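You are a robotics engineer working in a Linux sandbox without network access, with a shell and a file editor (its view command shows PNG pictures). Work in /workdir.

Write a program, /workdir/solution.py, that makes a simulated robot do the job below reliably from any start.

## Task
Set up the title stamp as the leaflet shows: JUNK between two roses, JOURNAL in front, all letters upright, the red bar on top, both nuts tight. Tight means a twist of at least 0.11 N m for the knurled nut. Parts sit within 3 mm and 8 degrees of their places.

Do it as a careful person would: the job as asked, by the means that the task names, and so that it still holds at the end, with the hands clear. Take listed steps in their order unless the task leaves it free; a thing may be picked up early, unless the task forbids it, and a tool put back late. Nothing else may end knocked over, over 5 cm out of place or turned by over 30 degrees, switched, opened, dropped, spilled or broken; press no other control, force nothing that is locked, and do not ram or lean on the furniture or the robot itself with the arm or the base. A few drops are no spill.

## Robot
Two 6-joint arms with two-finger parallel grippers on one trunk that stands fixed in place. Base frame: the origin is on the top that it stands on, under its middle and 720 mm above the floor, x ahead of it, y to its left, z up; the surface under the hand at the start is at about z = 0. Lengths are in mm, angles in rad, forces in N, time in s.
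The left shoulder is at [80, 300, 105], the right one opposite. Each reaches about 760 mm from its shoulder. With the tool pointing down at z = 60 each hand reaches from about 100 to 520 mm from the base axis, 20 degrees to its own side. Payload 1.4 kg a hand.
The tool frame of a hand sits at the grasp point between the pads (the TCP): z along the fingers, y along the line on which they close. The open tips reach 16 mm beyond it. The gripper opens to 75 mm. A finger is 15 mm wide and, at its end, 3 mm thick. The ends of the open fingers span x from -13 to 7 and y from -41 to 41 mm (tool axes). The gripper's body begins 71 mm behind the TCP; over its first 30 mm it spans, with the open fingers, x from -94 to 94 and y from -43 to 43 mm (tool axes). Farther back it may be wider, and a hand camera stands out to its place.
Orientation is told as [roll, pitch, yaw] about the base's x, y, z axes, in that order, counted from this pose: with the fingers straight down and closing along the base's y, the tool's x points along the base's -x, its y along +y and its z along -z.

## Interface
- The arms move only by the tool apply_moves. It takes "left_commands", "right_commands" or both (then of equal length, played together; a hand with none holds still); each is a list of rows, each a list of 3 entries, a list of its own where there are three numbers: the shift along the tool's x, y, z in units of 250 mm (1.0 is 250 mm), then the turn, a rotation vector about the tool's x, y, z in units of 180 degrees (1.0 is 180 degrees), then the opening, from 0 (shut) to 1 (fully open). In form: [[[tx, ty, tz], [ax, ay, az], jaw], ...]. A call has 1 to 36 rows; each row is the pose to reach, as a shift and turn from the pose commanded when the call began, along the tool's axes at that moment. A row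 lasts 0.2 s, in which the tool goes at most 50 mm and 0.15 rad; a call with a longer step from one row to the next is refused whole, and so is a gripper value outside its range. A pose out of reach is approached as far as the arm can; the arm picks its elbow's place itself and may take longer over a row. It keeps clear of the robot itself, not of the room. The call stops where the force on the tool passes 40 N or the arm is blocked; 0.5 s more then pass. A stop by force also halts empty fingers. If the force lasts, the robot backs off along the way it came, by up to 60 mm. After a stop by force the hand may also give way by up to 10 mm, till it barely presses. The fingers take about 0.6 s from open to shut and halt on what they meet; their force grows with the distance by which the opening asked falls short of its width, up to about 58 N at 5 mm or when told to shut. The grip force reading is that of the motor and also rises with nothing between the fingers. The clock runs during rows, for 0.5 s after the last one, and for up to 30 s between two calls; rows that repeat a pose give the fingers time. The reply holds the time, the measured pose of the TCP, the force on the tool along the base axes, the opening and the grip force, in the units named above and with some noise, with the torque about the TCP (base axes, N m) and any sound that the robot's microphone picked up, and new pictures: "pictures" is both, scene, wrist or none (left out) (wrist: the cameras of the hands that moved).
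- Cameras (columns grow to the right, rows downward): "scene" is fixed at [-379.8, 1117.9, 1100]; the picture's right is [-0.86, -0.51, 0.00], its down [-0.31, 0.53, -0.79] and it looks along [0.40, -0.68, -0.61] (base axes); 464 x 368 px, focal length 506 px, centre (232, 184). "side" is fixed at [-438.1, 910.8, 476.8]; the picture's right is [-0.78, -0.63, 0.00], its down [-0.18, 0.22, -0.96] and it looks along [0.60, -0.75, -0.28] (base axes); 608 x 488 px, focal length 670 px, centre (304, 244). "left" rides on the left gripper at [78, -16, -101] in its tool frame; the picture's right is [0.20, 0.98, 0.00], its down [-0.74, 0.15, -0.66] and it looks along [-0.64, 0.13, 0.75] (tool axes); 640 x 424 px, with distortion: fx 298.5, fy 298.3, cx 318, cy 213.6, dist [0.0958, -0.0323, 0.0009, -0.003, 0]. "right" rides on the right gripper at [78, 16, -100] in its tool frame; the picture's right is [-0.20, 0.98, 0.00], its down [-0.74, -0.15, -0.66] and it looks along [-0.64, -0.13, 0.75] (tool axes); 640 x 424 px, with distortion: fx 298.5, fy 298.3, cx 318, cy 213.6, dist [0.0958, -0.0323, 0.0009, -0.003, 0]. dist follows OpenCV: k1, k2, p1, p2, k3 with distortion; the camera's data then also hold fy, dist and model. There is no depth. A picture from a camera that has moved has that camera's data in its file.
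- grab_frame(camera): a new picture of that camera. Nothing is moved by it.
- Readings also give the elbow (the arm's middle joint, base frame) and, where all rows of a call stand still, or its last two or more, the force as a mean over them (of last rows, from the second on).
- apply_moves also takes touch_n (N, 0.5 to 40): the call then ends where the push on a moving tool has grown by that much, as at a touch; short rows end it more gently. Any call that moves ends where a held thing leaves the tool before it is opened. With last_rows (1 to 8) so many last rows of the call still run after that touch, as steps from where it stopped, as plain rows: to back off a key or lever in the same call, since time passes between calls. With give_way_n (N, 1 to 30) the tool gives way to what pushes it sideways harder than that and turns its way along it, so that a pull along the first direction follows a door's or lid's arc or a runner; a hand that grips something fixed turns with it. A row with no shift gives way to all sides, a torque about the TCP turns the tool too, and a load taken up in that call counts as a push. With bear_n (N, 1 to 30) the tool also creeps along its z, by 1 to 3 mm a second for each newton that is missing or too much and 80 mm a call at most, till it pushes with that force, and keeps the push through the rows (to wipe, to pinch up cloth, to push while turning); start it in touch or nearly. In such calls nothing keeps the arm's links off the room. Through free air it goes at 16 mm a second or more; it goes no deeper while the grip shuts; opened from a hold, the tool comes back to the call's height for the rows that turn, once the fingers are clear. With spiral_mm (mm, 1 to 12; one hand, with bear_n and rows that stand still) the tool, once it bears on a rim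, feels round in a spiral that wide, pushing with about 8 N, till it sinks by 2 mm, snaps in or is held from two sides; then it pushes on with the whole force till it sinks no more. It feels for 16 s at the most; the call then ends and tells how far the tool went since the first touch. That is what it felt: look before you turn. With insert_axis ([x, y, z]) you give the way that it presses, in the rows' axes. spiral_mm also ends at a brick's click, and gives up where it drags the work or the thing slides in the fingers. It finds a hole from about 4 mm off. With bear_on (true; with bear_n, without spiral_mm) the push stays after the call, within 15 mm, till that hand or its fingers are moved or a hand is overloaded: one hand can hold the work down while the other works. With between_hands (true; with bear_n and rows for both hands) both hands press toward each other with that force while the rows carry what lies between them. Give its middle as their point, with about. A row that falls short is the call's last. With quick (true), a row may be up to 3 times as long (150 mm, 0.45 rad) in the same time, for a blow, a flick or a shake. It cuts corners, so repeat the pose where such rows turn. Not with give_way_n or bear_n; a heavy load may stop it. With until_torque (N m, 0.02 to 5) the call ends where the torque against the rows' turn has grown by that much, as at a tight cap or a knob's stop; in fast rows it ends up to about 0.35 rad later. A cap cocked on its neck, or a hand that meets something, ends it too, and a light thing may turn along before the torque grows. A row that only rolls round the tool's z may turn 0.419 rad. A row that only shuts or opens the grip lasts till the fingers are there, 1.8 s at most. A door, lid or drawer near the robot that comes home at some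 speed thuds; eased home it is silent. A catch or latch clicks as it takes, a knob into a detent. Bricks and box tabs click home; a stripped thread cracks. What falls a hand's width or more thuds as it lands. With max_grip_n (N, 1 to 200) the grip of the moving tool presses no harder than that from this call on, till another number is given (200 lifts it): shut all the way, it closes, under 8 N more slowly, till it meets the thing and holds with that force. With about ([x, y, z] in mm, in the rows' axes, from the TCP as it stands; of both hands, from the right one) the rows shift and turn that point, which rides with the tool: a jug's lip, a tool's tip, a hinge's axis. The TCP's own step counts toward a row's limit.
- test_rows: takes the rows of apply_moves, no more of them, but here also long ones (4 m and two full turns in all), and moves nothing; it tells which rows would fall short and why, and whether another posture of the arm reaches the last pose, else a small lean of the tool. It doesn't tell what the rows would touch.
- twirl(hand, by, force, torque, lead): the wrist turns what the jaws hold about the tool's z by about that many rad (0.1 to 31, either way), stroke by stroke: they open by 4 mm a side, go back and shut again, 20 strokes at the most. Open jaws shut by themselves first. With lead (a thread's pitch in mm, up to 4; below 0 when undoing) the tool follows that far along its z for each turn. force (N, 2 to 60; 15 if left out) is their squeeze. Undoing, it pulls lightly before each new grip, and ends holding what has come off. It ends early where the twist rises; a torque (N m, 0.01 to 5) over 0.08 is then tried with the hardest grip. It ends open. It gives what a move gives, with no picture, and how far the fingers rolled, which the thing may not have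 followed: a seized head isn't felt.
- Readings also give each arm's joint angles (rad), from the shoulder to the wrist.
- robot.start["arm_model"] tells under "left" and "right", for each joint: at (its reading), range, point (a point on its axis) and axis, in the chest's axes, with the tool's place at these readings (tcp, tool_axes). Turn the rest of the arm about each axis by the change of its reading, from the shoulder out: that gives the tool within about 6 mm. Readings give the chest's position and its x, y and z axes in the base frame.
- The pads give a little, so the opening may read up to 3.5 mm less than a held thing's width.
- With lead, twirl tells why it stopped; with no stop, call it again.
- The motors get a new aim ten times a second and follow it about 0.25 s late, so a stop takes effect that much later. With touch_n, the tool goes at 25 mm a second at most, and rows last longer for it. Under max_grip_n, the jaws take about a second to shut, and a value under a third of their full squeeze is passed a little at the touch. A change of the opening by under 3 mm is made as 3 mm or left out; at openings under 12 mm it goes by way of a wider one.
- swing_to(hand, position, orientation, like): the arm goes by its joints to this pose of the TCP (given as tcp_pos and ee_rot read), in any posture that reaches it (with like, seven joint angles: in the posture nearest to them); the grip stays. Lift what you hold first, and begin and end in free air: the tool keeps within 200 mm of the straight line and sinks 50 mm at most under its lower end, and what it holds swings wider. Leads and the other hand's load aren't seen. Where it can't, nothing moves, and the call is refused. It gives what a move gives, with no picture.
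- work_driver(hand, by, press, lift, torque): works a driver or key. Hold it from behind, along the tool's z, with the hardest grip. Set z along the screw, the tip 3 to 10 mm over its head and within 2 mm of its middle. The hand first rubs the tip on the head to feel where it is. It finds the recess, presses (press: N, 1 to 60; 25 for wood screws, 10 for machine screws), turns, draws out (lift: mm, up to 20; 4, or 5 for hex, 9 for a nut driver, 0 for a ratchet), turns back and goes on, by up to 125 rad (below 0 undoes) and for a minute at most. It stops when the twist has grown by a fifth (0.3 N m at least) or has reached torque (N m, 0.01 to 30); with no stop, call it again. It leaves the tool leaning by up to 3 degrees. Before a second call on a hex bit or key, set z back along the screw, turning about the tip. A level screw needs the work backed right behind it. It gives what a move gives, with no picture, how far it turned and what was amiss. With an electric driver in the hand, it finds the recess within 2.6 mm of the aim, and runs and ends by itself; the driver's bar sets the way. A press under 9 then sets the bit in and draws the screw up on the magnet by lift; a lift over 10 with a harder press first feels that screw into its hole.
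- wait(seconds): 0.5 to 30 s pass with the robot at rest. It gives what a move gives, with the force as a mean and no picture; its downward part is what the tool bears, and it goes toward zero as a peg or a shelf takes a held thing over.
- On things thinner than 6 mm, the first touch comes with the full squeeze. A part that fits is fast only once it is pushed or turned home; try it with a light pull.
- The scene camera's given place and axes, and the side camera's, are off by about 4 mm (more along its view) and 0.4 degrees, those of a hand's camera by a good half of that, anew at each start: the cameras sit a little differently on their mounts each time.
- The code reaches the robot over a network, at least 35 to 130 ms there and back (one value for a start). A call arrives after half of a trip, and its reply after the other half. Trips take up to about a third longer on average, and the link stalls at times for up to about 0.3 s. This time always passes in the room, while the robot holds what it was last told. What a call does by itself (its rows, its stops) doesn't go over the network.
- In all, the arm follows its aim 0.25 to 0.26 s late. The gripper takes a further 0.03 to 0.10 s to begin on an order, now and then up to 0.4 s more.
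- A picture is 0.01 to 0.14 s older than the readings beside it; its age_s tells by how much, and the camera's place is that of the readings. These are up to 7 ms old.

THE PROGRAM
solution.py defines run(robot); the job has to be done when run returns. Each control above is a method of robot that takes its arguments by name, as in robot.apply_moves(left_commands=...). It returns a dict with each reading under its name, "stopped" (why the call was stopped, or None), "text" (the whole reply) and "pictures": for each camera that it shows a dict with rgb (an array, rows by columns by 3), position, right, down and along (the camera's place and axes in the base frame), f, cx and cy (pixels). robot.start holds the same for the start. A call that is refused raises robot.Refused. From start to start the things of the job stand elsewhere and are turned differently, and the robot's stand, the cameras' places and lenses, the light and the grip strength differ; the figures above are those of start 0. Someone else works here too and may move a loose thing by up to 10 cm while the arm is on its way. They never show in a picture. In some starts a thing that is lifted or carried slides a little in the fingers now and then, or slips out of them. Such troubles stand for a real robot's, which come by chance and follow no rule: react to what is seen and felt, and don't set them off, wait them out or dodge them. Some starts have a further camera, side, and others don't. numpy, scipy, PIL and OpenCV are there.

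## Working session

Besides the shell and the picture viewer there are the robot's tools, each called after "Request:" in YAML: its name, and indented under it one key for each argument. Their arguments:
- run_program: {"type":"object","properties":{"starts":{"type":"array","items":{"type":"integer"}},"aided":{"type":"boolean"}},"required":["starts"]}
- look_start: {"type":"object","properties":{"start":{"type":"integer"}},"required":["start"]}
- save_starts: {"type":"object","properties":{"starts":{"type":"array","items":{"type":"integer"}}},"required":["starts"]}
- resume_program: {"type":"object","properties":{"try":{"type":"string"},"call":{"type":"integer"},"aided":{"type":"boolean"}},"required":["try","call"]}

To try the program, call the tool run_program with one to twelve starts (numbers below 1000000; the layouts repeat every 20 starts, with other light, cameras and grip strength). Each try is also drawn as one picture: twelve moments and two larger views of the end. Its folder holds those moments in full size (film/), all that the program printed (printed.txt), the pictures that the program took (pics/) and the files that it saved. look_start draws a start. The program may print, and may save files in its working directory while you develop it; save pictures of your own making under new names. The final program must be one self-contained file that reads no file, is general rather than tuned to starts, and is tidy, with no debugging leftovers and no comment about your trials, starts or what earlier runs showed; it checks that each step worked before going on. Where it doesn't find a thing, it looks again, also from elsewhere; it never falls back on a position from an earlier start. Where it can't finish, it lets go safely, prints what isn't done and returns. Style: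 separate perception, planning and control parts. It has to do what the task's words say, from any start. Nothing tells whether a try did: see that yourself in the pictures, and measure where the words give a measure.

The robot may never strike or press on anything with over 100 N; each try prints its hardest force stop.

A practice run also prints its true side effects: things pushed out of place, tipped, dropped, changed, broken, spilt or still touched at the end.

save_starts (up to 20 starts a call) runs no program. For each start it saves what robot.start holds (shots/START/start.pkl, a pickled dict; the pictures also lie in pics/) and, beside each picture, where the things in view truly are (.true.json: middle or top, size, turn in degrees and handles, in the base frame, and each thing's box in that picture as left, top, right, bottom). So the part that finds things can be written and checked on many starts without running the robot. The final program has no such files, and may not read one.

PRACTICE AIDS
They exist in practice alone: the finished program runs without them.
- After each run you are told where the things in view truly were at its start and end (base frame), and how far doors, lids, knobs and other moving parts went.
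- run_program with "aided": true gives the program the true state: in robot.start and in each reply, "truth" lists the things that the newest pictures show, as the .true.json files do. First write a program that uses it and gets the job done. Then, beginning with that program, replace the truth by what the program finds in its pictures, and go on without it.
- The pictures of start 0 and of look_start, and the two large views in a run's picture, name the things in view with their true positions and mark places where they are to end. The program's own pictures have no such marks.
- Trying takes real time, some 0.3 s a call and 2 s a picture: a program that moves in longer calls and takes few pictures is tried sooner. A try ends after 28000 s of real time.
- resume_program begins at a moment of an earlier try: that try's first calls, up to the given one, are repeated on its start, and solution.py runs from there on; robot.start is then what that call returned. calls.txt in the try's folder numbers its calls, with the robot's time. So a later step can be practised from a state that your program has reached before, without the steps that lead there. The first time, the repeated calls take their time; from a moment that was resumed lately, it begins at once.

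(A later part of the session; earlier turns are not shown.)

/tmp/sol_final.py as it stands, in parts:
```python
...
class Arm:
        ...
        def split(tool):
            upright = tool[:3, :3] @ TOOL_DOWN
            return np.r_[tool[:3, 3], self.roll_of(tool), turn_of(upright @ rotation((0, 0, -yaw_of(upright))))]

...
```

```bash
cd /workdir; cat dev/dbg.py; cat dev/build.sh; grep -n "NUT_\|STUD_\|LEAD" src/a_head.py src/d_kit.py src/n_plan.py | head -40; sed -n 140,220p src/p_arm.py
```

```text
# ---- development only ----
import pickle as _pickle, traceback as _tb, time as _time
LOG = []
_F = open("dbg.txt", "w") if __name__ != "__main__" else None
np.set_printoptions(suppress=True, linewidth=200, precision=1)
def dbg(*a):
    print(*a, file=_F, flush=True)
def _fmt(t): return np.r_[t[:3], np.degrees(t[3:])]
_O = [None]; _T0 = _time.time()
class _Spy:
    def __init__(s, robot):
        s.robot = robot; s.start = robot.start; s.Refused = robot.Refused; s.old = []
        if 'REPLAY' in globals():
            D = _pickle.load(open(f'/workdir/runs/{REPLAY[0]}/log.pkl', 'rb')); s.start = D['start']; s.old = D['log'][:REPLAY[1]]
        T = [t for t in s.start.get('truth', []) if 'stamp' in t['name']]
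        if T:
            c = np.array([t['centre'] for t in T]); k = [t for t in T if t['name'] == 'letter k stamp']
            _O[0] = np.array(k[0]['centre']) - [35, -295, 27] if k else None
    def __getattr__(s, name):
        def f(**kw):
            if _time.time() - _T0 > globals().get('CAP', 2700): raise RuntimeError('wall time cap')
            if len(LOG) < len(s.old):
                r = dict(s.old[len(LOG)]['r']); r['pictures'] = {k: {**p, 'rgb': cv2.imdecode(p['rgb'], 1)} for k, p in r['pictures'].items()}
            else:
                r = getattr(s.robot, name)(**kw)
            e = dict(n=len(LOG) + 1, name=name, kw=kw, r={k: v for k, v in r.items() if k != 'pictures'})
            e['r']['pictures'] = {k: {**p, 'rgb': cv2.imencode('.png', p['rgb'])[1]} for k, p in r.get('pictures', {}).items()}
            LOG.append(e)
            return r
        return f
def _truth_of(thing, r):
    T = r.get('truth')
    if not T or _O[0] is None: return ''
    key = {'rose stamp': 'rose'}.get(str(thing), 'letter ' + thing.glyph.lower() if getattr(thing, 'glyph', None) else str(thing))
    c = thing.boxes()[0].middle[:3, 3] if not isinstance(thing, Bar) else carry(thing.pose, (0, 0, 12))
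    T = sorted((t for t in T if key in t['name']), key=lambda t: np.linalg.norm(t['centre'] - _O[0] - c))
    return f"TRUE d={T[0]['centre'] - _O[0] - c} tilt {T[0]['tilt']} vs {np.degrees(tilt_of(thing.pose)):.0f}" if T else 'TRUE -'
_call = Arm._play
def _logged_call(self, rows, look, kw):
    res = _call(self, rows, look, kw)
    e = LOG[-1]; r = self.reply; s = self.side
    e.update(side=s, tool=self.tool, command=self.command, camera=self.view.camera if look else None, mount=self.mount, grip=self.grip, holder=self.scene.holder.pose,
             load=str(self.load) if self.load else None, things=[copy.deepcopy(t.__dict__) | {'cls': type(t).__name__, 'held': t is self.load} for t in self.scene.things])
    up = self.tool[:3, :3] @ TOOL_DOWN; yaw = yaw_of(up)
    extra = {k: v for k, v in r.items() if not k.startswith(('left_', 'right_', 'chest', 'stopped')) and 'joints allow' not in k and k not in ('text', 'time', 'pictures', 'truth')}
    opts = ''.join(' ' + k[:5] for k in ('touch_n', 'bear_n', 'spiral_mm', 'until_torque') if k in kw)
    dbg(f"#{e['n']} t={r['time']:.0f} {s[0]}{opts} {'PIC' if look else ''}{'' if not look or self.view.fitted else '(nofit)'} {self.tool[:3,3]} y={np.degrees(yaw):.0f} {np.degrees(turn_of(rotation((0,0,-yaw))@up))[:2]} "
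        f"F={r[s+'_wrist_force']} w={r[s+'_width']} {(r['stopped'] or '')[:90]} {extra or ''} {'REACH' if 'reach' in r['text'] else ''}"
        + (f" m={carry(self.load.pose, HANDLING[type(self.load)].marks).ravel()} {_truth_of(self.load, r)}" if self.load and look else ''))
    return res
Arm._play = _logged_call
_init = Setback.__init__
def _setback(self, *a):
    _init(self, *a); dbg('SETBACK', *a)
Setback.__init__ = _setback
_transfer = Hands.transfer
def _logged_transfer(self, p):
    dbg(f'== {p.thing} {p.arm.side} {p.thing.pose[:3, 3]} -> {p.seat.goal(p.index)[:3, 3]} tilt {np.degrees(tilt_of(p.thing.pose)):.0f}>{np.degrees(tilt_of(p.seat.goal(p.index))):.0f} slant {np.degrees(slant_of(p.thing.pose @ p.grasp.pose)):.0f}>{np.degrees(slant_of(p.seat.goal(p.index) @ p.grasp.pose)):.0f} w{p.grasp.width:.0f}+{p.grasp.room} cost {p.cost:.1f} holder {_fmt(twist_to(np.eye(4), self.scene.holder.pose))[[0, 1, 5]]} wall {_time.time() - _T0:.0f}')
    _transfer(self, p)
Hands.transfer = _logged_transfer
_add = Scene.add
def _logged_add(self, t):
    was = len(self.missing); _add(self, t)
    if t in self.things and (was or len(LOG) > 14): dbg(f'NOTE found {t} at {t.middle()} tilt {np.degrees(tilt_of(t.pose)):.0f} missing {was}>{len(self.missing)}', _truth_of(t, LOG[-1]['r']))
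Scene.add = _logged_add
_run = run
def run(robot):
    robot = _Spy(robot)
    try:
        _run(robot)
    except Exception:
        dbg(_tb.format_exc()); print(_tb.format_exc()[-300:])
    finally:
        dbg(f'END wall {_time.time() - _T0:.0f} cpu {_time.process_time():.0f}')
        _pickle.dump(dict(start=robot.start, log=LOG), open('log.pkl', 'wb'))
#!/bin/bash
# usage: build.sh [final] [extra file]
cd /workdir
if [ "$1" = final ]; then cat src/[a-z]_*.py > solution.py; else cat src/[a-y]_*.py ${1:-src/z_run.py} dev/dbg.py > solution.py; fi
python3 -c "import ast;ast.parse(open('solution.py').read())" && wc -l solution.py
src/a_head.py:29:STUD_Y, SHOULDER_R, SHOULDER_Z, THREAD_R, STUD_Z = 82.0, 6.5, 48.0, 3.0, 64.5
src/a_head.py:36:NUT_R, NUT_HOLE_R, NUT_HEIGHT = 12.0, 3.1, 11.0
src/a_head.py:37:PILOT, LEAD = 5.0, 1.0      # how far a nut slides onto its stud before the thread takes; the thread's pitch
src/a_head.py:39:NUT_STARTED_Z, NUT_DOWN_Z = STUD_Z - PILOT + NUT_HEIGHT, BAR_SEATED_Z + NUT_HEIGHT
src/d_kit.py:8:STUD_BOXES = [Box.standing(0, y, (radius, radius), top) for y in (STUD_Y, -STUD_Y)
src/d_kit.py:9:              for radius, top in ((SHOULDER_R, SHOULDER_Z), (THREAD_R, STUD_Z))]
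src/d_kit.py:11:FIXED_BOXES = STUD_BOXES + WOODEN_BOXES + [Box.standing(0, 0, HOLDER_HALF, HOLDER_Z)]
src/n_plan.py:55:        marks=[(0, y, -BAR_THICK) for y in (STUD_Y, -STUD_Y)]),
src/n_plan.py:57:        grasps_at(pose((0, 0, -4)), 2 * NUT_R, [(0, 12)], 12, (0, 10), (14,)),
src/n_plan.py:58:        grasps_at(pose(Nut.MIDDLE), 2 * NUT_R, RESCUE_PADS[:2] + [(0, 16)], 12, ALL_LEANS, RESCUE_ROOMS),
src/n_plan.py:59:        lying=90, rocking=(0, 6, 12, 18), grip=30, slack=10, lift=25, marks=[(0, 0, -NUT_HEIGHT)]),
src/n_plan.py:94:    return Seat(pose((0, 0, BAR_SEATED_Z)), 2, holder, STUD_Z - SHOULDER_Z, 0.5, 27)
src/n_plan.py:99:    return Seat(pose((0, 0, NUT_STARTED_Z)), 12, Stud(holder.pose @ pose((0, y, 0))), PILOT, 0.4, 32)
            self.command = self.command @ pose((0, 0, (inverse(self.command) @ self.reading())[2, 3]))
        if look:
            self._take_in(self.reply)
        else:
            angles = np.array(self.reply[self.side + "_joint angles"])[self.kinematics.joints]
            self.tool = self.tracker.camera(self.reading() @ self.nominal, angles) @ inverse(self.mount)
        return stopped

    def look(self):
        self.move(look=True)

    def _take_in(self, reply):
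        self.view = View(reply["pictures"][self.side], self.side, reply)
        self.view.mask_hand(self.mount)
        if self.locked:
            if self.load:
                angles = self.view.angles[self.kinematics.joints]
                self.load.pose = self.tracker.camera(self.view.read, angles) @ inverse(self.mount) @ self.grip
            locate(self.view, self.tracker, self.scene.holder, self.scene.boxes())
        self.tool = self.view.camera @ inverse(self.mount)
        if self.load:
            self.load.pose = self.tool @ self.grip

    def calibrate(self):
        """Finds the camera's true place on the hand from the last picture of the open fingers."""
        offset = measure_mount(self.view, self.nominal)
        self.view.mask_hand(self.mount)
        if offset is not None:
            self.mount = self.nominal @ nudged(np.eye(4), offset)
            self.tool = self.view.camera @ inverse(self.mount)
        return offset is not None

    def lock(self):
        """Finds the kit in the last picture."""
        tracker = lock_on(self.view, self.kinematics)
        if tracker:
            self.tracker, self.locked = tracker, True
        else:
            self.view.camera = self.view.read
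        self.tool = self.view.camera @ inverse(self.mount)
        return self.locked
```

```bash
cd /workdir; cat > dev/nutcount.py <<'EOF'
import sys, glob, json, numpy as np
def trace(d):
    out=[]
    for f in sorted(glob.glob(d+'/pics/*.json'), key=lambda f:int(f.split('/')[-1].split('_')[0])):
        n,side=f.split('/')[-1][:-5].split('_')[:2]
        if side not in('left','right'): continue
        c=json.load(open(f)); sg=1 if side=='left' else -1
        Rc=np.array([[0.2*sg,0.98,0],[-0.74,0.15*sg,-0.66],[-0.64,0.13*sg,0.75]]).T
        R=np.array([c['right'],c['down'],c['along']]).T@np.linalg.inv(Rc)
        out.append((int(n),side[0],np.array(c['position'])-R@np.array([78,-16*sg,-101])))
    return out
if __name__=='__main__':
  for d in sys.argv[1:]:
    T=trace(d)
    # first low point (nut pick)
    low=[i for i,t in enumerate(T) if t[2][2]<33 and t[0]>100]
    i0=low[0] if low else 0
    s=''; prev=None
    for n,side,p in T[i0:]:
        if prev!=side: s+=f' | {side}{n}:'
        prev=side; s+=f' {p[2]:.0f}'
    # cut the long tightening runs
    print(d.split('_')[-1], s, '\n')
EOF
python3 dev/nutcount.py runs/029_start111[0-35-9]
```

```text
start1110  | l296: 25 23 23 25 25 26 49 111 90 87 87 87 87 80 106 98 82 80 79 80 79 80 80 79 78 78 78 79 78 78 78 77 78 77 78 76 76 75 75 73 75 75 75 75 75 75 75 76 75 75 75 102 | r411: 52 117 130 128 129 51 26 22 24 25 25 49 109 87 87 86 85 86 86 86 79 105 97 79 78 76 78 77 78 77 77 77 78 75 76 76 76 76 76 75 75 75 74 74 73 74 100 

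start1111  | l313: 25 22 25 24 25 25 47 111 90 87 86 86 87 88 88 84 111 89 85 79 106 100 80 75 79 76 78 79 80 79 78 78 78 79 78 77 77 77 77 77 77 76 75 76 75 75 101 | r414: 46 24 24 45 108 111 89 87 87 86 79 106 97 79 79 77 76 78 77 77 77 78 75 75 75 75 75 74 76 73 72 73 73 100 

start1112  | l587: 25 24 48 112 113 89 87 88 89 82 108 100 81 80 79 80 79 79 78 78 79 78 78 77 76 76 78 76 75 74 75 77 75 74 74 74 75 75 101 | r675: 51 26 25 48 110 112 91 88 80 106 95 77 78 79 76 75 77 79 78 76 77 78 79 76 75 76 77 75 76 74 75 75 74 74 73 75 73 74 73 74 74 73 74 76 72 71 71 98 

start1113  | l284: 27 26 49 113 87 87 88 86 87 87 87 84 111 110 87 89 87 87 81 106 | r309: 97 77 77 77 79 76 79 75 80 80 77 77 77 77 78 77 75 74 75 76 76 75 75 75 74 71 72 73 73 73 71 72 71 73 75 72 72 73 72 71 97 51 24 23 23 23 23 46 108 88 85 77 103 95 76 74 76 78 77 74 76 76 77 76 75 75 76 76 76 76 74 74 74 75 75 74 74 74 72 71 73 73 73 73 73 74 73 72 72 99 

start1115  | l304: 24 23 23 46 110 88 86 86 87 87 79 105 95 78 76 78 77 78 79 78 77 77 76 77 76 74 76 76 77 75 75 74 74 73 74 75 75 74 100 | r392: 50 117 130 129 128 50 22 22 45 107 109 89 85 83 85 85 85 85 81 108 87 85 75 101 96 81 78 80 79 78 79 77 79 78 78 78 78 77 76 77 76 76 74 75 74 74 74 73 100 

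start1116  | l316: 25 24 48 109 110 86 85 86 85 85 77 104 99 83 80 74 80 73 79 82 78 77 78 78 79 77 76 76 77 76 75 75 76 75 74 75 74 74 101 | r405: 48 22 22 44 108 85 83 85 84 83 85 85 77 105 96 78 77 77 77 77 76 77 76 76 76 75 76 76 74 73 72 73 73 73 73 72 99 

start1117  | l262: 24 24 26 26 26 50 111 90 88 79 105 97 79 77 76 77 77 76 76 76 77 75 75 76 76 75 75 75 75 75 75 75 73 73 73 73 74 72 71 72 99 | r353: 50 25 24 46 111 89 89 89 90 89 88 88 82 108 97 80 76 80 77 80 81 81 80 80 80 81 80 78 76 79 78 78 78 78 77 77 75 75 102 

start1118  | l287: 24 23 46 110 86 85 85 85 85 82 109 86 85 85 85 85 85 86 82 81 106 109 86 86 86 86 84 85 85 82 109 85 85 77 103 97 81 75 80 75 79 82 81 79 79 79 79 80 78 78 77 77 77 76 76 75 75 75 76 75 102 | r399: 49 23 23 46 109 87 85 84 84 85 81 107 88 85 76 102 95 76 76 75 74 75 73 74 73 74 74 74 73 74 75 75 73 73 73 72 73 72 72 71 71 70 97 

start1119  | r228: 25 25 25 73 33 33 51 128 128 127 50 25 24 72 57 57 80 129 127 126 77 54 51 51 98 103 74 72 73 56 81 79 52 51 100 105 104 74 71 72 73 74 72 74 53 79 | l291: 79 55 54 105 110 78 78 78 60 85 85 81 55 56 56 56 104 108 109 78 78 78 79 80 77 78 59 85 | r324: 78 52 52 100 103 72 72 56 82 132 130 72 69 47 48 47 69 108 103 101 82 114 130 | l353: 51 27 26 49 114 93 90 89 90 89 90 90 87 113 90 92 90 89 87 86 109 115 92 91 82 111 104 88 84 85 87 84 85 83 84 86 86 84 86 84 83 84 85 84 84 85 83 82 82 82 82 81 81 81 82 81 78 81 81 78 105 | r464: 49 23 23 23 45 109 87 84 84 85 86 86 84 82 110 87 85 78 105 97 77 79 79 79 75 78 78 74 78 78 77 79 77 76 76 75 76 76 76 76 74 74 74 74 74 73 100 
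```

```bash
cd /workdir; cat exp/nuts.py; ls exp; sed -n 30,135p src/n_plan.py
```

```text
exec(open('/workdir/src/z_run.py').read())
Job.set_stamps = lambda self: []
drop.py
flip.py
nuts.py
reach.py
rec.py
replay.txt
self.py
twist.py

    grasps: for when it stands upright. rescue: grasps for when it has fallen.
    lying: its tilt when it lies on its side. rocking: the tilts from which it drops back upright.
    grip: the squeeze. slack: how much the hand opens to let it go. lift: how far it is raised straight up.
    marks: the points of it that have to meet their places.
    """

    def __init__(self, grasps, rescue, lying, rocking, grip, slack, lift, marks):
        self.grasps, self.rescue, self.lying, self.rocking = grasps, rescue, np.radians(lying), np.radians(rocking)
        self.grip, self.slack, self.lift, self.marks = grip, slack, lift, np.array(marks, float)


ALL_LEANS, RESCUE_PADS, RESCUE_ROOMS = range(-180, 180, 6), [(0, 11), (0, 14.5), (0, 18.5)], (12, 5)
HANDLING = {
    Stamp: Handling(
        grasps_at(pose((0, 0, -5)), 2 * STAMP_HALF, [(-2, 11), (-3.5, 11), (-5, 11)], 4, (0, 8, 16)),
        [grasp for z in (-6, -13, -21, -29, -35)
         for grasp in grasps_at(pose((0, 0, z)), 2 * STAMP_HALF, RESCUE_PADS, 4, ALL_LEANS, RESCUE_ROOMS)]
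        + grasps_at(pose(Stamp.MIDDLE) @ turned((np.pi / 2, 0, 0)), STAMP_LENGTH, RESCUE_PADS, 2, ALL_LEANS,
                    RESCUE_ROOMS),
        lying=90, rocking=(0, 3, 6, 9), grip=30, slack=6, lift=50, marks=[(0, 0, -STAMP_LENGTH)]),
    Bar: Handling(
        grasps_at(pose(Bar.MIDDLE), 2 * KNOB_R, [(-2, 7)], 8, (0, 10, 20, -10, -20), yaw_cost=8),
        grasps_at(pose(Bar.MIDDLE), 2 * KNOB_R, RESCUE_PADS[:2], 2, ALL_LEANS, RESCUE_ROOMS),
        lying=102, rocking=(0, 12, 24, 36, 48), grip=40, slack=12, lift=25,
        marks=[(0, y, -BAR_THICK) for y in (STUD_Y, -STUD_Y)]),
    Nut: Handling(
        grasps_at(pose((0, 0, -4)), 2 * NUT_R, [(0, 12)], 12, (0, 10), (14,)),
        grasps_at(pose(Nut.MIDDLE), 2 * NUT_R, RESCUE_PADS[:2] + [(0, 16)], 12, ALL_LEANS, RESCUE_ROOMS),
        lying=90, rocking=(0, 6, 12, 18), grip=30, slack=10, lift=25, marks=[(0, 0, -NUT_HEIGHT)]),
}


class Seat:
    """A place for a thing: its poses there (all equally good), given in the frame of `on` or of the kit.

    depth: how far the thing goes in below the rim. play: how far off it may be at the rim.
    height: from how high above its place it comes straight down.
    """

    def __init__(self, place, turns=1, on=None, depth=0.0, play=2.0, height=12.0):
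        self.places = [place @ level_pose(0, 0, 0, i * 2 * np.pi / turns) for i in range(turns)]
        self.on, self.depth, self.play, self.height = on, depth, play, height

    def goal(self, index=0):
        return self.places[index] if self.on is None else self.on.pose @ self.places[index]

    def holds(self, thing, shift, turn):
        """Whether the thing is in this place to within a shift and a turn."""
        misses = [twist_to(thing.pose, self.goal(index)) for index in range(len(self.places))]
        return any(np.linalg.norm(miss[:3]) < shift and np.linalg.norm(miss[3:]) < turn for miss in misses)


class Pocket(Seat):
    def __init__(self, glyph, x, y, holder):
        super().__init__(pose((x, y, LABEL_Z)), 4 if glyph == "*" else 1, holder, HOLDER_Z - MAT_Z, 0.65,
                         CARRY_Z - MAT_Z)
        self.glyph = glyph

    def is_filled_by(self, stamp):
        return stamp.glyph == self.glyph and self.holds(stamp, 2.6, np.radians(5.5))


def bar_seat(holder):
    return Seat(pose((0, 0, BAR_SEATED_Z)), 2, holder, STUD_Z - SHOULDER_Z, 0.5, 27)


def nut_seat(holder, y):
    """The nut comes down from high enough for the stud to show under it."""
    return Seat(pose((0, 0, NUT_STARTED_Z)), 12, Stud(holder.pose @ pose((0, y, 0))), PILOT, 0.4, 32)


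@functools.lru_cache
def hand_points(opening):
    """Points on the fingers and on the underside of the gripper's body, in the tool frame."""
    heights, far, thick = np.transpose(FINGER[::-1])
    fingers = [(x, sign * (opening / 2 + y), z) for z in np.arange(16, -63, -3.0) for sign in (1, -1)
               for x in np.linspace(np.interp(z, heights, far), FINGER_NEAR, 6)
               for y in (0, np.interp(z, heights, thick))]
    body = itertools.product(np.linspace(-94, 94, 25), np.linspace(-43, 43, 12), [-71])
    front = itertools.product([-94], np.linspace(-43, 43, 12), [-81, -91, -101])
    camera = itertools.product(np.linspace(55, 105, 6), np.linspace(-45, 45, 10), [-85, -105, -125])
    return np.array([*fingers, *body, *front, *camera])


def thing_points(thing, place):
    return np.concatenate([box.points() for box in thing.moved_to(place).boxes()])


def clearance(points, obstacles, enough=8.0):
    """The least distance between the points and the obstacles, or `enough` if it is more."""
    least = enough
    low, high = points.min(0) - enough, points.max(0) + enough
    for box in obstacles:
        if (box.high > low).all() and (box.low < high).all():
            least = box.distance(points[points[:, 2] < box.top + enough]).min(initial=least)
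    return least


def stance_cost(arm, tool, opening, obstacles):
    """How awkward it is for the hand to stand there; infinite where it would touch something."""
    roll, slant = abs(arm.roll_of(tool)), slant_of(tool)
    if roll > MOST_ROLL or slant > MOST_SLANT:
        return np.inf
    points = carry(tool, hand_points(opening))
    room = clearance(points, obstacles, 4.0)
```

```bash
cd /workdir; cat src/c_edges.py; cat src/e_hand.py
```

```text
# ======================================================================================
# Perception: pictures and edge fitting
# ======================================================================================

# Kinds of edge, named after what lies inside: how the logarithms of red, green and blue change on
# the way out. A line is a light stroke on the mat; a crease may go either way.
LINE, CREASE, DARK, GREEN, WOOD, LIGHT, RED, BLUE = range(8)
EDGE_COLOUR = np.array([[0, 0, 0], [0, 0, 0], [.33, .34, .33], [0, -1, 1], [-.5, 0, .5],
                        [0, -1, 0], [-.5, .5, 0], [.5, 0, -.5]], np.float32)


def sample(image, pixels):
    """Bilinear samples of an image at an array of pixel positions."""
    count = pixels.size // 2
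    grid = np.zeros((count // 512 + 1, 512, 2), np.float32)
    grid.reshape(-1, 2)[:count] = pixels.reshape(-1, 2)
    values = cv2.remap(image, grid, None, cv2.INTER_LINEAR, borderMode=cv2.BORDER_REPLICATE)
    return values.reshape((-1,) + image.shape[2:])[:count].reshape(pixels.shape[:-1] + image.shape[2:])


class View:
    """One picture of a wrist camera. `read` is its pose by the motors, `camera` that in the kit frame."""

    def __init__(self, picture, side, reply):
        self.side, self.opening = side, reply[side + "_width"]
        self.angles = np.array(reply[side + "_joint angles"])
        self.image = picture["rgb"].astype(np.float32) / 255
        self.focal = np.array([picture["f"], picture.get("fy", picture["f"])])
        self.centre = np.array([picture["cx"], picture["cy"]])
        self.distortion = np.array(picture.get("dist", np.zeros(5)), float)
        axes = np.transpose([picture["right"], picture["down"], picture["along"]])
        self.read = pose(picture["position"], Rotation.from_matrix(axes).as_matrix())
        self.camera = self.read
        self.free = np.ones(self.image.shape[:2], np.uint8)
        self.fitted = False

    def pixels(self, points):
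        """Pixel positions of points given in the camera's frame."""
        depth = np.maximum(points[..., 2], 1.0)
        x, y = points[..., 0] / depth, points[..., 1] / depth
        k1, k2, p1, p2, k3 = self.distortion
        r2 = np.minimum(x * x + y * y, 2.2)
        gain = 1 + r2 * (k1 + r2 * (k2 + r2 * k3))
        bent = np.stack([x * gain + 2 * p1 * x * y + p2 * (r2 + 2 * x * x),
                         y * gain + 2 * p2 * x * y + p1 * (r2 + 2 * y * y)], -1)
        return bent * self.focal + self.centre

    def project(self, points):
        return self.pixels(carry(inverse(self.camera), points))

    def mask_hand(self, mount):
        """Marks the pixels that the hand itself covers; mount is the camera's pose in the tool frame."""
        self.free[:] = 1
        self.free[335:] = 0
        for sign in (1, -1):
            for upper, lower in zip(FINGER, FINGER[1:]):
                corners = [(x, sign * (self.opening / 2 + y), z) for z, far, thick in (upper, lower)
                           for x, y in ((FINGER_NEAR, 0), (FINGER_NEAR, thick), (far, 0), (far, thick / 2))]
                outline = np.round(self.pixels(carry(inverse(mount), corners))).astype(np.int32)
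                cv2.fillConvexPoly(self.free, cv2.convexHull(outline), 0)
        self.free = cv2.erode(self.free, np.ones((5, 5)), borderValue=0)

    def shows(self, pixels):
        return sample(self.free, pixels) > 0

    def sees(self, points, obstacles=()):
        """Which points of the kit frame are in plain sight."""
        points = np.asarray(points, float)
        seen = self.shows(self.project(points))
        for box in obstacles:
            seen &= ~box.hides(self.camera[:3, 3], points)
        return seen


def edge_line(start, end, outward, kind, piece=8.0, trim=1.5):
    """A straight edge as rows of: middle, half span, outward direction, kind."""
    start, end = np.array(start, float), np.array(end, float)
    length = np.linalg.norm(end - start)
    count = max(1, round((length - 2 * trim) / piece))
    along, half = (end - start) / length, (length - 2 * trim) / count / 2
    return [[*(start + along * (trim + (2 * i + 1) * half)), *(along * half), *outward, kind]
            for i in range(count)]


def edge_rectangle(x, y, z, half, kind, piece=8.0, trim=1.5):
    rows, (a, b) = [], half
    for sign in (1, -1):
        rows += edge_line((x + sign * a, y - b, z), (x + sign * a, y + b, z), (sign, 0, 0), kind, piece, trim)
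        rows += edge_line((x - a, y + sign * b, z), (x + a, y + sign * b, z), (0, sign, 0), kind, piece, trim)
    return rows


def edge_circle(x, y, z, radius, kind, count=16):
    angles = np.arange(count) * 2 * np.pi / count
    return [[x + radius * c, y + radius * s, z, -0.12 * radius * s, 0.12 * radius * c, 0, c, s, 0, kind]
            for c, s in zip(np.cos(angles), np.sin(angles))]


def moved_edges(edges, place):
    axes = place[:3, :3].T
    return np.c_[carry(place, edges[:, :3]), edges[:, 3:6] @ axes, edges[:, 6:9] @ axes, edges[:, 9]]


def facing(edges, eye):
    """Which edges belong to a side that is turned to the eye."""
    return ((eye - edges[:, :3]) * edges[:, 6:9]).sum(1) > 0


def slab_edges(top, depth, eye):
    """The edges of a flat part, from the outline of its top: toward the eye, the side shows too."""
    top = np.array(top)
    near = facing(top, eye)
    foot = top[near] - np.r_[0, 0, depth, np.zeros(7)]
    top[near, 9] = CREASE
    return np.r_[top, foot]


def block_edges(box, eye, kind, piece):
    """The edges of an unturned box that show from the eye; those on its outline are of this kind."""
    rows, axes = [], np.eye(3)
    for (i, j), signs in itertools.product(((0, 1), (0, 2), (1, 2)), itertools.product((1, -1), repeat=2)):
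        normals = axes[[i, j]] * np.array(signs)[:, None]
        centre, along = box.middle[:3, 3] + normals.sum(0) * box.half, axes[3 - i - j] * box.half
        shown = normals @ (eye - centre) > 0
        if shown.any():
            rows += edge_line(centre - along, centre + along, normals.sum(0), CREASE if shown.all() else kind, piece)
    return np.array(rows)


def cylinder_edges(radius, bottom, top, eye, chamfer=0.0, count=24, kind=CREASE):
    """The rims and outlines of an upright cylinder round the origin that show from the eye."""
    parts = []
    for z, sign in ((top, 1), (bottom, -1)):
        rim = np.array(edge_circle(0, 0, z - sign * chamfer / 2, radius - chamfer / 2, CREASE, count))
        parts.append(rim if (eye[2] - z) * sign > 0 else rim[facing(rim, eye)])
    bearing, opening = np.arctan2(eye[1], eye[0]), np.arccos(min(1.0, radius / np.hypot(*eye[:2])))
    for angle in (bearing + opening, bearing - opening):
        x, y = radius * np.cos(angle), radius * np.sin(angle)
        parts.append(edge_line((x, y, bottom), (x, y, top), (x / radius, y / radius, 0), kind, 2.0))
    return np.concatenate(parts)


def trace_edges(view, to_camera, edges, reach):
    """Searches across each edge: its normal in the picture, and the offsets and strengths of candidates."""
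    middle, ahead, behind, outside = (view.pixels(carry(to_camera, edges[:, :3] + extra))
                                      for extra in (0, edges[:, 3:6], -edges[:, 3:6], 0.5 * edges[:, 6:9]))
    along = (ahead - behind) / 2
    normal = along[:, ::-1] * (-1, 1) / (np.linalg.norm(along, axis=1, keepdims=True) + 1e-9)
    normal *= np.where(((outside - middle) * normal).sum(1) < 0, -1, 1)[:, None]
    step = 0.5
    offsets = np.arange(-reach - 3, reach + 3.01, step)
    strip = (middle[:, None, None] + offsets[:, None, None] * normal[:, None, None]
             + np.linspace(-0.9, 0.9, 9)[:, None] * along[:, None, None])
    profile = sample(view.image, strip).mean(2)
    level = ndimage.gaussian_filter1d(profile.mean(2), 2.0 / step, axis=1) + 0.06
    kinds = edges[:, 9].astype(int)
    grey = profile.mean(2)
    ridge = 4 * (-ndimage.gaussian_filter1d(grey, 1.0 / step, axis=1, order=2) / step
                 - np.abs(ndimage.gaussian_filter1d(grey, 2.0 / step, axis=1, order=1))) / step
    slope = np.sqrt((ndimage.gaussian_filter1d(profile, 0.7 / step, axis=1, order=1) ** 2).mean(2)) / step
    score = np.where(kinds[:, None] == LINE, ridge, slope)
    tint = np.einsum("nmc,nc->nm", np.log(profile + 0.04), EDGE_COLOUR[kinds])
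    change = ndimage.gaussian_filter1d(tint, 1.0 / step, axis=1, order=1)[:, 1:-1] / step
    plausible = np.where(kinds[:, None] <= CREASE, 1, np.clip(change / 0.015, 0, 1))
    left, peak, right = score[:, :-2], score[:, 1:-1], score[:, 2:]
    found = (peak > left) & (peak >= right) & (peak > 0) & (np.abs(offsets[1:-1]) <= reach)
    found &= view.shows(strip[:, 1:-1, 4])
    strength = np.where(found, plausible * peak / level[:, 1:-1], 0)
    place = offsets[1:-1] + 0.5 * step * (left - right) / np.minimum(left - 2 * peak + right, -1e-9)
    best = np.argsort(-strength, axis=1)[:, :2 + int(reach / 8)]
    strength, place = np.take_along_axis(strength, best, 1), np.take_along_axis(place, best, 1)
    strength = strength ** 2 / (strength ** 2 + 0.03 ** 2 + 0.3 * strength[:, :1] ** 2)
    return normal, np.where(strength > 0, place, 0), strength


class EdgeFit:
    """Finds the parameters at which a model's edges lie on those of one or more pictures.

    sights: for each picture its view, the edges that it should show, and the transform from a
    common frame to its camera's. place maps the parameters, which are zero at first and have the
    covariance `prior`, to the model's pose in that frame. `support` tells how well the edges were met.
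    """
    CLUTTER = 0.08

    def __init__(self, sights, place, prior):
        self.place, self.prior = place, prior
        self.values, self.covariance = np.zeros(len(prior)), prior
        self.support, self.count, self.score = 0.0, 0, -np.inf
        reach = None
        for _ in range(3):
            self.sights = [(view, edges[view.shows(view.pixels(carry(link @ place(self.values), edges[:, :3])))], link)
                           for view, edges, link in sights]
            self.edges = np.concatenate([edges for _, edges, _ in self.sights])
            if len(self.edges) < 3:
                self.met, self.support, self.count = np.zeros(len(self.edges), bool), 0.0, 0
                return
            reach = self._improve(reach)
            if reach <= 3:
                break
            reach = max(3.0, reach / 4)

    def _pixels(self, values):
        place = self.place(values)
        return np.concatenate([view.pixels(carry(link @ place, edges[:, :3])) for view, edges, link in self.sights])

    def _improve(self, reach):
        steps, here = 1e-3 * np.sqrt(np.diag(self.prior)), self._pixels(self.values)
        motion = np.stack([self._pixels(self.values + d) - here for d in np.diag(steps)], -1) / steps
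        first = reach is None
        if first:
            wander = np.sqrt(np.einsum("nai,ij,naj->na", motion, self.prior, motion).max(1))
            reach = float(np.clip(3 * np.median(wander), 4, 48))
        traces = [trace_edges(view, link @ self.place(self.values), edges, reach)
                  for view, edges, link in self.sights if len(edges)]
        normal, places, strengths = map(np.concatenate, zip(*traces))
        jacobian = np.einsum("na,nai->ni", normal, motion)
        blur = max(0.8, reach / 9) if first else max(0.8, reach / 4)
        guesses = np.zeros((1, len(steps)))
        if first:
            guesses = self._guesses(jacobian, places, strengths, reach, blur)
        information = np.linalg.inv(self.prior)
        for sigma in np.r_[np.geomspace(blur, max(0.5, blur / 3), 9), [max(0.5, blur / 3)] * 2]:
            misses = (guesses @ jacobian.T)[:, :, None] - places
            match = strengths * np.exp(-0.5 * (misses / sigma) ** 2)
            total = match.sum(2)
            weights = match / (total + self.CLUTTER)[:, :, None] * np.sqrt(strengths) / sigma ** 2
            normal_matrix = (jacobian.T * weights.sum(2)[:, None]) @ jacobian + information
            pull = (weights * places).sum(2) @ jacobian - information @ self.values
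            ends = guesses + self.values
            scores = np.log1p(total / self.CLUTTER).sum(1) - 0.5 * ((ends @ information) * ends).sum(1)
            guesses = np.linalg.solve(normal_matrix, pull[:, :, None])[:, :, 0]
        best = scores.argmax()
        self.values = self.values + guesses[best]
        self.covariance = np.linalg.inv(normal_matrix[best])
        self.met = total[best] > 0.2
        self.support, self.count, self.score = self.met.mean(), int(self.met.sum()), scores[best]
        return reach

    def _guesses(self, jacobian, places, strengths, reach, blur):
        """The most promising of many draws from the prior."""
        offsets = np.arange(-reach, reach + 0.1, 0.5)
        bumps = strengths[:, None] * np.exp(-0.5 * ((offsets[:, None] - places[:, None]) / (1.3 * blur)) ** 2)
        table = np.pad(np.log1p(bumps.max(2) / (3 * self.CLUTTER)), ((0, 0), (1, 1))).astype(np.float32)
        draws = np.random.default_rng(0).standard_normal((int(250 * reach), len(self.prior)))
        draws[0] = 0
        guesses = draws @ np.linalg.cholesky(self.prior).T
        some = np.arange(0, len(table), 1 + len(table) // 350)
        columns = np.clip((guesses @ jacobian[some].T + reach) * 2 + 1.5, 0, table.shape[1] - 1).astype(int)
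        scores = table[some, columns].sum(1) - 0.25 * (draws ** 2).sum(1)
        return guesses[np.argsort(-scores)[:int(6 + reach)]]


def finger_edges(opening):
    """The outlines of the two open fingers in the tool frame."""
    rows = []
    for sign in (1, -1):
        def point(x, y, z):
            return x, sign * (opening / 2 + y), z
        rows += edge_line(point(6.3, 3.4, 13), point(6.3, 7.5, -10), (0, sign, 0), CREASE, 4, 0)
        rows += edge_line(point(6.5, 10.2, -18), point(6.5, 22.8, -48), (0, sign, 0), CREASE, 5, 0)
        rows += edge_line(point(-13.5, 0, 6), point(-57.3, 2.9, -42), (0, -sign, 0), CREASE, 6, 0)
        rows += edge_line(point(7.0, 0.7, 14.7), point(7.0, 1.9, 14.7), (0, 0, 1), CREASE, 0.4, 0)
    return np.array(rows)


def measure_mount(view, nominal):
    """How the camera is off its nominal place on the hand, from the open fingers; None if unclear."""
    view.free[:] = 1
    sight = view, finger_edges(view.opening), np.eye(4)
    fit = EdgeFit([sight], lambda x: inverse(nominal @ nudged(np.eye(4), x)), spread((2, 2, 3.5), 0.25))
    return fit.values if fit.support > 0.75 else None
```

```bash
cd /workdir; cp -r src /tmp/src_bak7; cp solution.py /workdir/dev/solution_final_v1.py; dev/build.sh; cat dev/show.sh
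```

```text
2515 solution.py
#!/bin/bash
# show.sh run from to
awk -v a="$2" -v b="$3" '/^#/{n=substr($1,2)+0} n>=a && n<=b' /workdir/runs/$1/dbg.txt | sed -E 's/stopped in row ([0-9]+)[^=]*(m=|$)/STOP\1 \2/; s/  +/ /g; s/\[ /[/g; s/ t=[0-9]+//; s/TRUE //; s/touch/T/; s/PIC/P/; s/ \]/]/g; s/, /,/g' | cut -c1-${4:-175}
```

Request:
run_program:
  starts: [1114,1118,1119,1113]
  aided: true

```text
start 1114: the program ran to its end; ended at 737 s after 584 calls; force stops 0; side effects: none; picture: runs/030_start1114/film.png
truly, at the start (base frame, mm): rose stamp middle [260.0, 325.0, 27.0], turned -90.0 degrees; letter j stamp middle [200.0, 325.0, 27.0], turned -90.0 degrees; letter u stamp middle [200.0, -265.0, 27.0], turned 0.0 degrees; letter n stamp middle [200.0, 225.0, 27.0], turned 0.0 degrees; letter k stamp middle [260.0, -265.0, 27.0], turned -90.0 degrees; rose stamp middle [200.0, -165.0, 27.0], turned -180.0 degrees; letter j stamp middle [200.0, -215.0, 27.0], turned -90.0 degrees; letter o stamp middle [200.0, 275.0, 27.0], turned -90.0 degrees; letter u stamp middle [260.0, 175.0, 27.0], turned -180.0 degrees; letter r stamp middle [260.0, -115.0, 27.0], turned -90.0 degrees; letter n stamp middle [260.0, 275.0, 27.0], turned 0.0 degrees; letter a stamp middle [200.0, 175.0, 27.0], turned -90.0 degrees; letter l stamp middle [260.0, -165.0, 27.0], turned -90.0 degrees; pressure bar middle [359.0, 33.0, 29.0], turned -98.0 degrees; knurled nut middle [330.0, 186.0, 12.0], turned -90.0 degrees; knurled nut middle [331.0, -107.0, 12.0], turned -19.0 degrees
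truly, at the end (base frame, mm): rose stamp middle [246.0, 78.0, 27.0], turned -180.0 degrees; letter j stamp middle [204.0, 87.0, 27.0], turned -90.0 degrees; letter u stamp middle [204.0, 49.0, 27.0], turned -90.0 degrees; letter k stamp middle [246.0, 1.0, 27.0], turned -90.0 degrees; rose stamp middle [246.0, -18.0, 27.0], turned -90.0 degrees; letter j stamp middle [246.0, 58.0, 27.0], turned -90.0 degrees; letter o stamp middle [204.0, 68.0, 27.0], turned -90.0 degrees; letter u stamp middle [246.0, 40.0, 27.0], turned -90.0 degrees; letter r stamp middle [204.0, 30.0, 27.0], turned -90.0 degrees; letter n stamp middle [246.0, 21.0, 27.0], turned -90.0 degrees; letter l stamp middle [204.0, -27.0, 27.0], turned -90.0 degrees; pressure bar middle [225.0, 29.0, 65.0], turned -90.0 degrees; knurled nut middle [225.0, 112.0, 59.0], turned -158.0 degrees; knurled nut middle [225.0, -52.0, 59.0], turned -11.0 degrees; letter m stamp middle [260.0, -215.0, 27.0], turned 180.0 degrees; letter e stamp middle [260.0, 225.0, 27.0], turned -90.0 degrees
The title stamp is set up.

start 1118: the program ran to its end; ended at 710 s after 410 calls; force stops 0; side effects: none; picture: runs/030_start1118/film.png
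truly, at the start (base frame, mm): rose stamp middle [310.0, 275.0, 27.0], turned -90.0 degrees; letter j stamp middle [250.0, 275.0, 27.0], turned -90.0 degrees; letter u stamp middle [250.0, -315.0, 27.0], turned 0.0 degrees; letter n stamp middle [250.0, 175.0, 27.0], turned 0.0 degrees; letter k stamp middle [310.0, -315.0, 27.0], turned -90.0 degrees; rose stamp middle [250.0, -215.0, 27.0], turned -180.0 degrees; letter j stamp middle [250.0, -265.0, 27.0], turned -90.0 degrees; letter o stamp middle [250.0, 225.0, 27.0], turned -90.0 degrees; letter r stamp middle [310.0, -165.0, 27.0], turned -90.0 degrees; letter n stamp middle [310.0, 225.0, 27.0], turned 0.0 degrees; letter a stamp middle [250.0, 125.0, 27.0], turned -90.0 degrees; letter l stamp middle [310.0, -215.0, 27.0], turned -90.0 degrees; pressure bar middle [403.0, -37.0, 29.0], turned 62.0 degrees; knurled nut middle [390.0, 146.0, 12.0], turned -28.0 degrees; knurled nut middle [380.0, -176.0, 12.0], turned -90.0 degrees; letter m stamp middle [310.0, -265.0, 27.0], turned -180.0 degrees
truly, at the end (base frame, mm): rose stamp middle [296.0, 28.0, 27.0], turned -180.0 degrees; letter j stamp middle [254.0, 37.0, 27.0], turned -90.0 degrees; letter u stamp middle [296.0, -10.0, 27.0], turned -90.0 degrees; letter k stamp middle [296.0, -49.0, 27.0], turned -90.0 degrees; rose stamp middle [296.0, -68.0, 27.0], turned 180.0 degrees; letter j stamp middle [296.0, 8.0, 27.0], turned -90.0 degrees; letter o stamp middle [254.0, 18.0, 27.0], turned -90.0 degrees; letter u stamp middle [254.0, -1.0, 27.0], turned -90.0 degrees; letter r stamp middle [254.0, -20.0, 27.0], turned -90.0 degrees; letter n stamp middle [296.0, -29.0, 27.0], turned -90.0 degrees; letter l stamp middle [253.0, -77.0, 27.0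], turned -90.0 degrees; pressure bar middle [274.0, -21.0, 65.0], turned 90.0 degrees; knurled nut middle [274.0, 62.0, 59.0], turned 4.0 degrees; knurled nut middle [274.0, -102.0, 59.0], turned -35.0 degrees; letter m stamp middle [310.0, -265.0, 27.0], turned 180.0 degrees; letter s stamp middle [250.0, -165.0, 27.0], turned -90.0 degrees
The title stamp is set up.

start 1119: the program ran to its end; ended at 738 s after 430 calls; force stops 0; side effects: none; picture: runs/030_start1119/film.png
truly, at the start (base frame, mm): rose stamp middle [310.0, 275.0, 27.0], turned -90.0 degrees; letter j stamp middle [250.0, 275.0, 27.0], turned -90.0 degrees; letter u stamp middle [250.0, -315.0, 27.0], turned 0.0 degrees; letter n stamp middle [250.0, 175.0, 27.0], turned 0.0 degrees; letter k stamp middle [310.0, -315.0, 27.0], turned -90.0 degrees; rose stamp middle [250.0, -215.0, 27.0], turned -180.0 degrees; letter j stamp middle [250.0, -265.0, 27.0], turned -90.0 degrees; letter o stamp middle [250.0, 225.0, 27.0], turned -90.0 degrees; letter u stamp middle [310.0, 125.0, 27.0], turned -180.0 degrees; letter r stamp middle [310.0, -165.0, 27.0], turned -90.0 degrees; letter n stamp middle [310.0, 225.0, 27.0], turned 0.0 degrees; letter a stamp middle [250.0, 125.0, 27.0], turned -90.0 degrees; letter l stamp middle [310.0, -215.0, 27.0], turned -90.0 degrees; pressure bar middle [385.0, -20.0, 31.0], turned -90.0 degrees; knurled nut middle [370.0, 148.0, 12.0], turned -104.0 degrees; knurled nut middle [361.0, -158.0, 12.0], turned -2.0 degrees
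truly, at the end (base frame, mm): rose stamp middle [296.0, 28.0, 27.0], turned 180.0 degrees; letter j stamp middle [254.0, 37.0, 27.0], turned -90.0 degrees; letter u stamp middle [296.0, -10.0, 27.0], turned -90.0 degrees; letter n stamp middle [296.0, -29.0, 27.0], turned -90.0 degrees; letter k stamp middle [296.0, -49.0, 27.0], turned -90.0 degrees; rose stamp middle [296.0, -68.0, 27.0], turned 180.0 degrees; letter j stamp middle [296.0, 8.0, 27.0], turned -90.0 degrees; letter o stamp middle [254.0, 18.0, 27.0], turned -90.0 degrees; letter u stamp middle [254.0, -1.0, 27.0], turned -90.0 degrees; letter r stamp middle [254.0, -20.0, 27.0], turned -90.0 degrees; letter n stamp middle [254.0, -39.0, 27.0], turned -90.0 degrees; letter a stamp middle [254.0, -58.0, 27.0], turned -90.0 degrees; letter l stamp middle [254.0, -77.0, 27.0], turned -90.0 degrees; pressure bar middle [276.0, -19.0, 65.0], turned -90.0 degrees; knurled nut middle [276.0, 62.0, 59.0], turned -138.0 degrees; knurled nut middle [275.0, -102.0, 59.0], turned 23.0 degrees
The title stamp is set up.

start 1113: the program ran to its end; ended at 770 s after 442 calls; force stops 0; side effects: none; picture: runs/030_start1113/film.png
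truly, at the start (base frame, mm): rose stamp middle [310.0, 225.0, 27.0], turned -90.0 degrees; letter j stamp middle [250.0, 225.0, 27.0], turned -90.0 degrees; letter u stamp middle [250.0, -365.0, 27.0], turned 0.0 degrees; letter n stamp middle [250.0, 125.0, 27.0], turned 0.0 degrees; letter k stamp middle [310.0, -365.0, 27.0], turned -90.0 degrees; rose stamp middle [250.0, -265.0, 27.0], turned -180.0 degrees; letter j stamp middle [250.0, -315.0, 27.0], turned -90.0 degrees; letter o stamp middle [250.0, 175.0, 27.0], turned -90.0 degrees; letter u stamp middle [310.0, 75.0, 27.0], turned -180.0 degrees; letter r stamp middle [310.0, -215.0, 27.0], turned -90.0 degrees; letter n stamp middle [310.0, 175.0, 27.0], turned 0.0 degrees; letter a stamp middle [250.0, 75.0, 27.0], turned -90.0 degrees; letter l stamp middle [310.0, -265.0, 27.0], turned -90.0 degrees; pressure bar middle [362.0, -116.0, 29.0], turned 90.0 degrees; knurled nut middle [380.0, 86.0, 12.0], turned -90.0 degrees; knurled nut middle [380.0, -226.0, 12.0], turned -90.0 degrees
truly, at the end (base frame, mm): rose stamp middle [296.0, -23.0, 27.0], turned 180.0 degrees; letter j stamp middle [254.0, -14.0, 27.0], turned -90.0 degrees; letter u stamp middle [254.0, -52.0, 27.0], turned -90.0 degrees; letter n stamp middle [296.0, -80.0, 27.0], turned -90.0 degrees; letter k stamp middle [296.0, -99.0, 27.0], turned -90.0 degrees; rose stamp middle [296.0, -118.0, 27.0], turned 180.0 degrees; letter j stamp middle [296.0, -42.0, 27.0], turned -90.0 degrees; letter o stamp middle [254.0, -33.0, 27.0], turned -90.0 degrees; letter u stamp middle [296.0, -61.0, 27.0], turned -90.0 degrees; letter r stamp middle [254.0, -71.0, 27.0], turned -90.0 degrees; letter n stamp middle [254.0, -90.0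, 27.0], turned -90.0 degrees; letter a stamp middle [254.0, -109.0, 27.0], turned -90.0 degrees; letter l stamp middle [254.0, -128.0, 27.0], turned -90.0 degrees; pressure bar middle [276.0, -72.0, 65.0], turned 90.0 degrees; knurled nut middle [276.0, 11.0, 59.0], turned -87.0 degrees; knurled nut middle [275.0, -153.0, 59.0], turned -67.0 degrees
The title stamp is set up.
```

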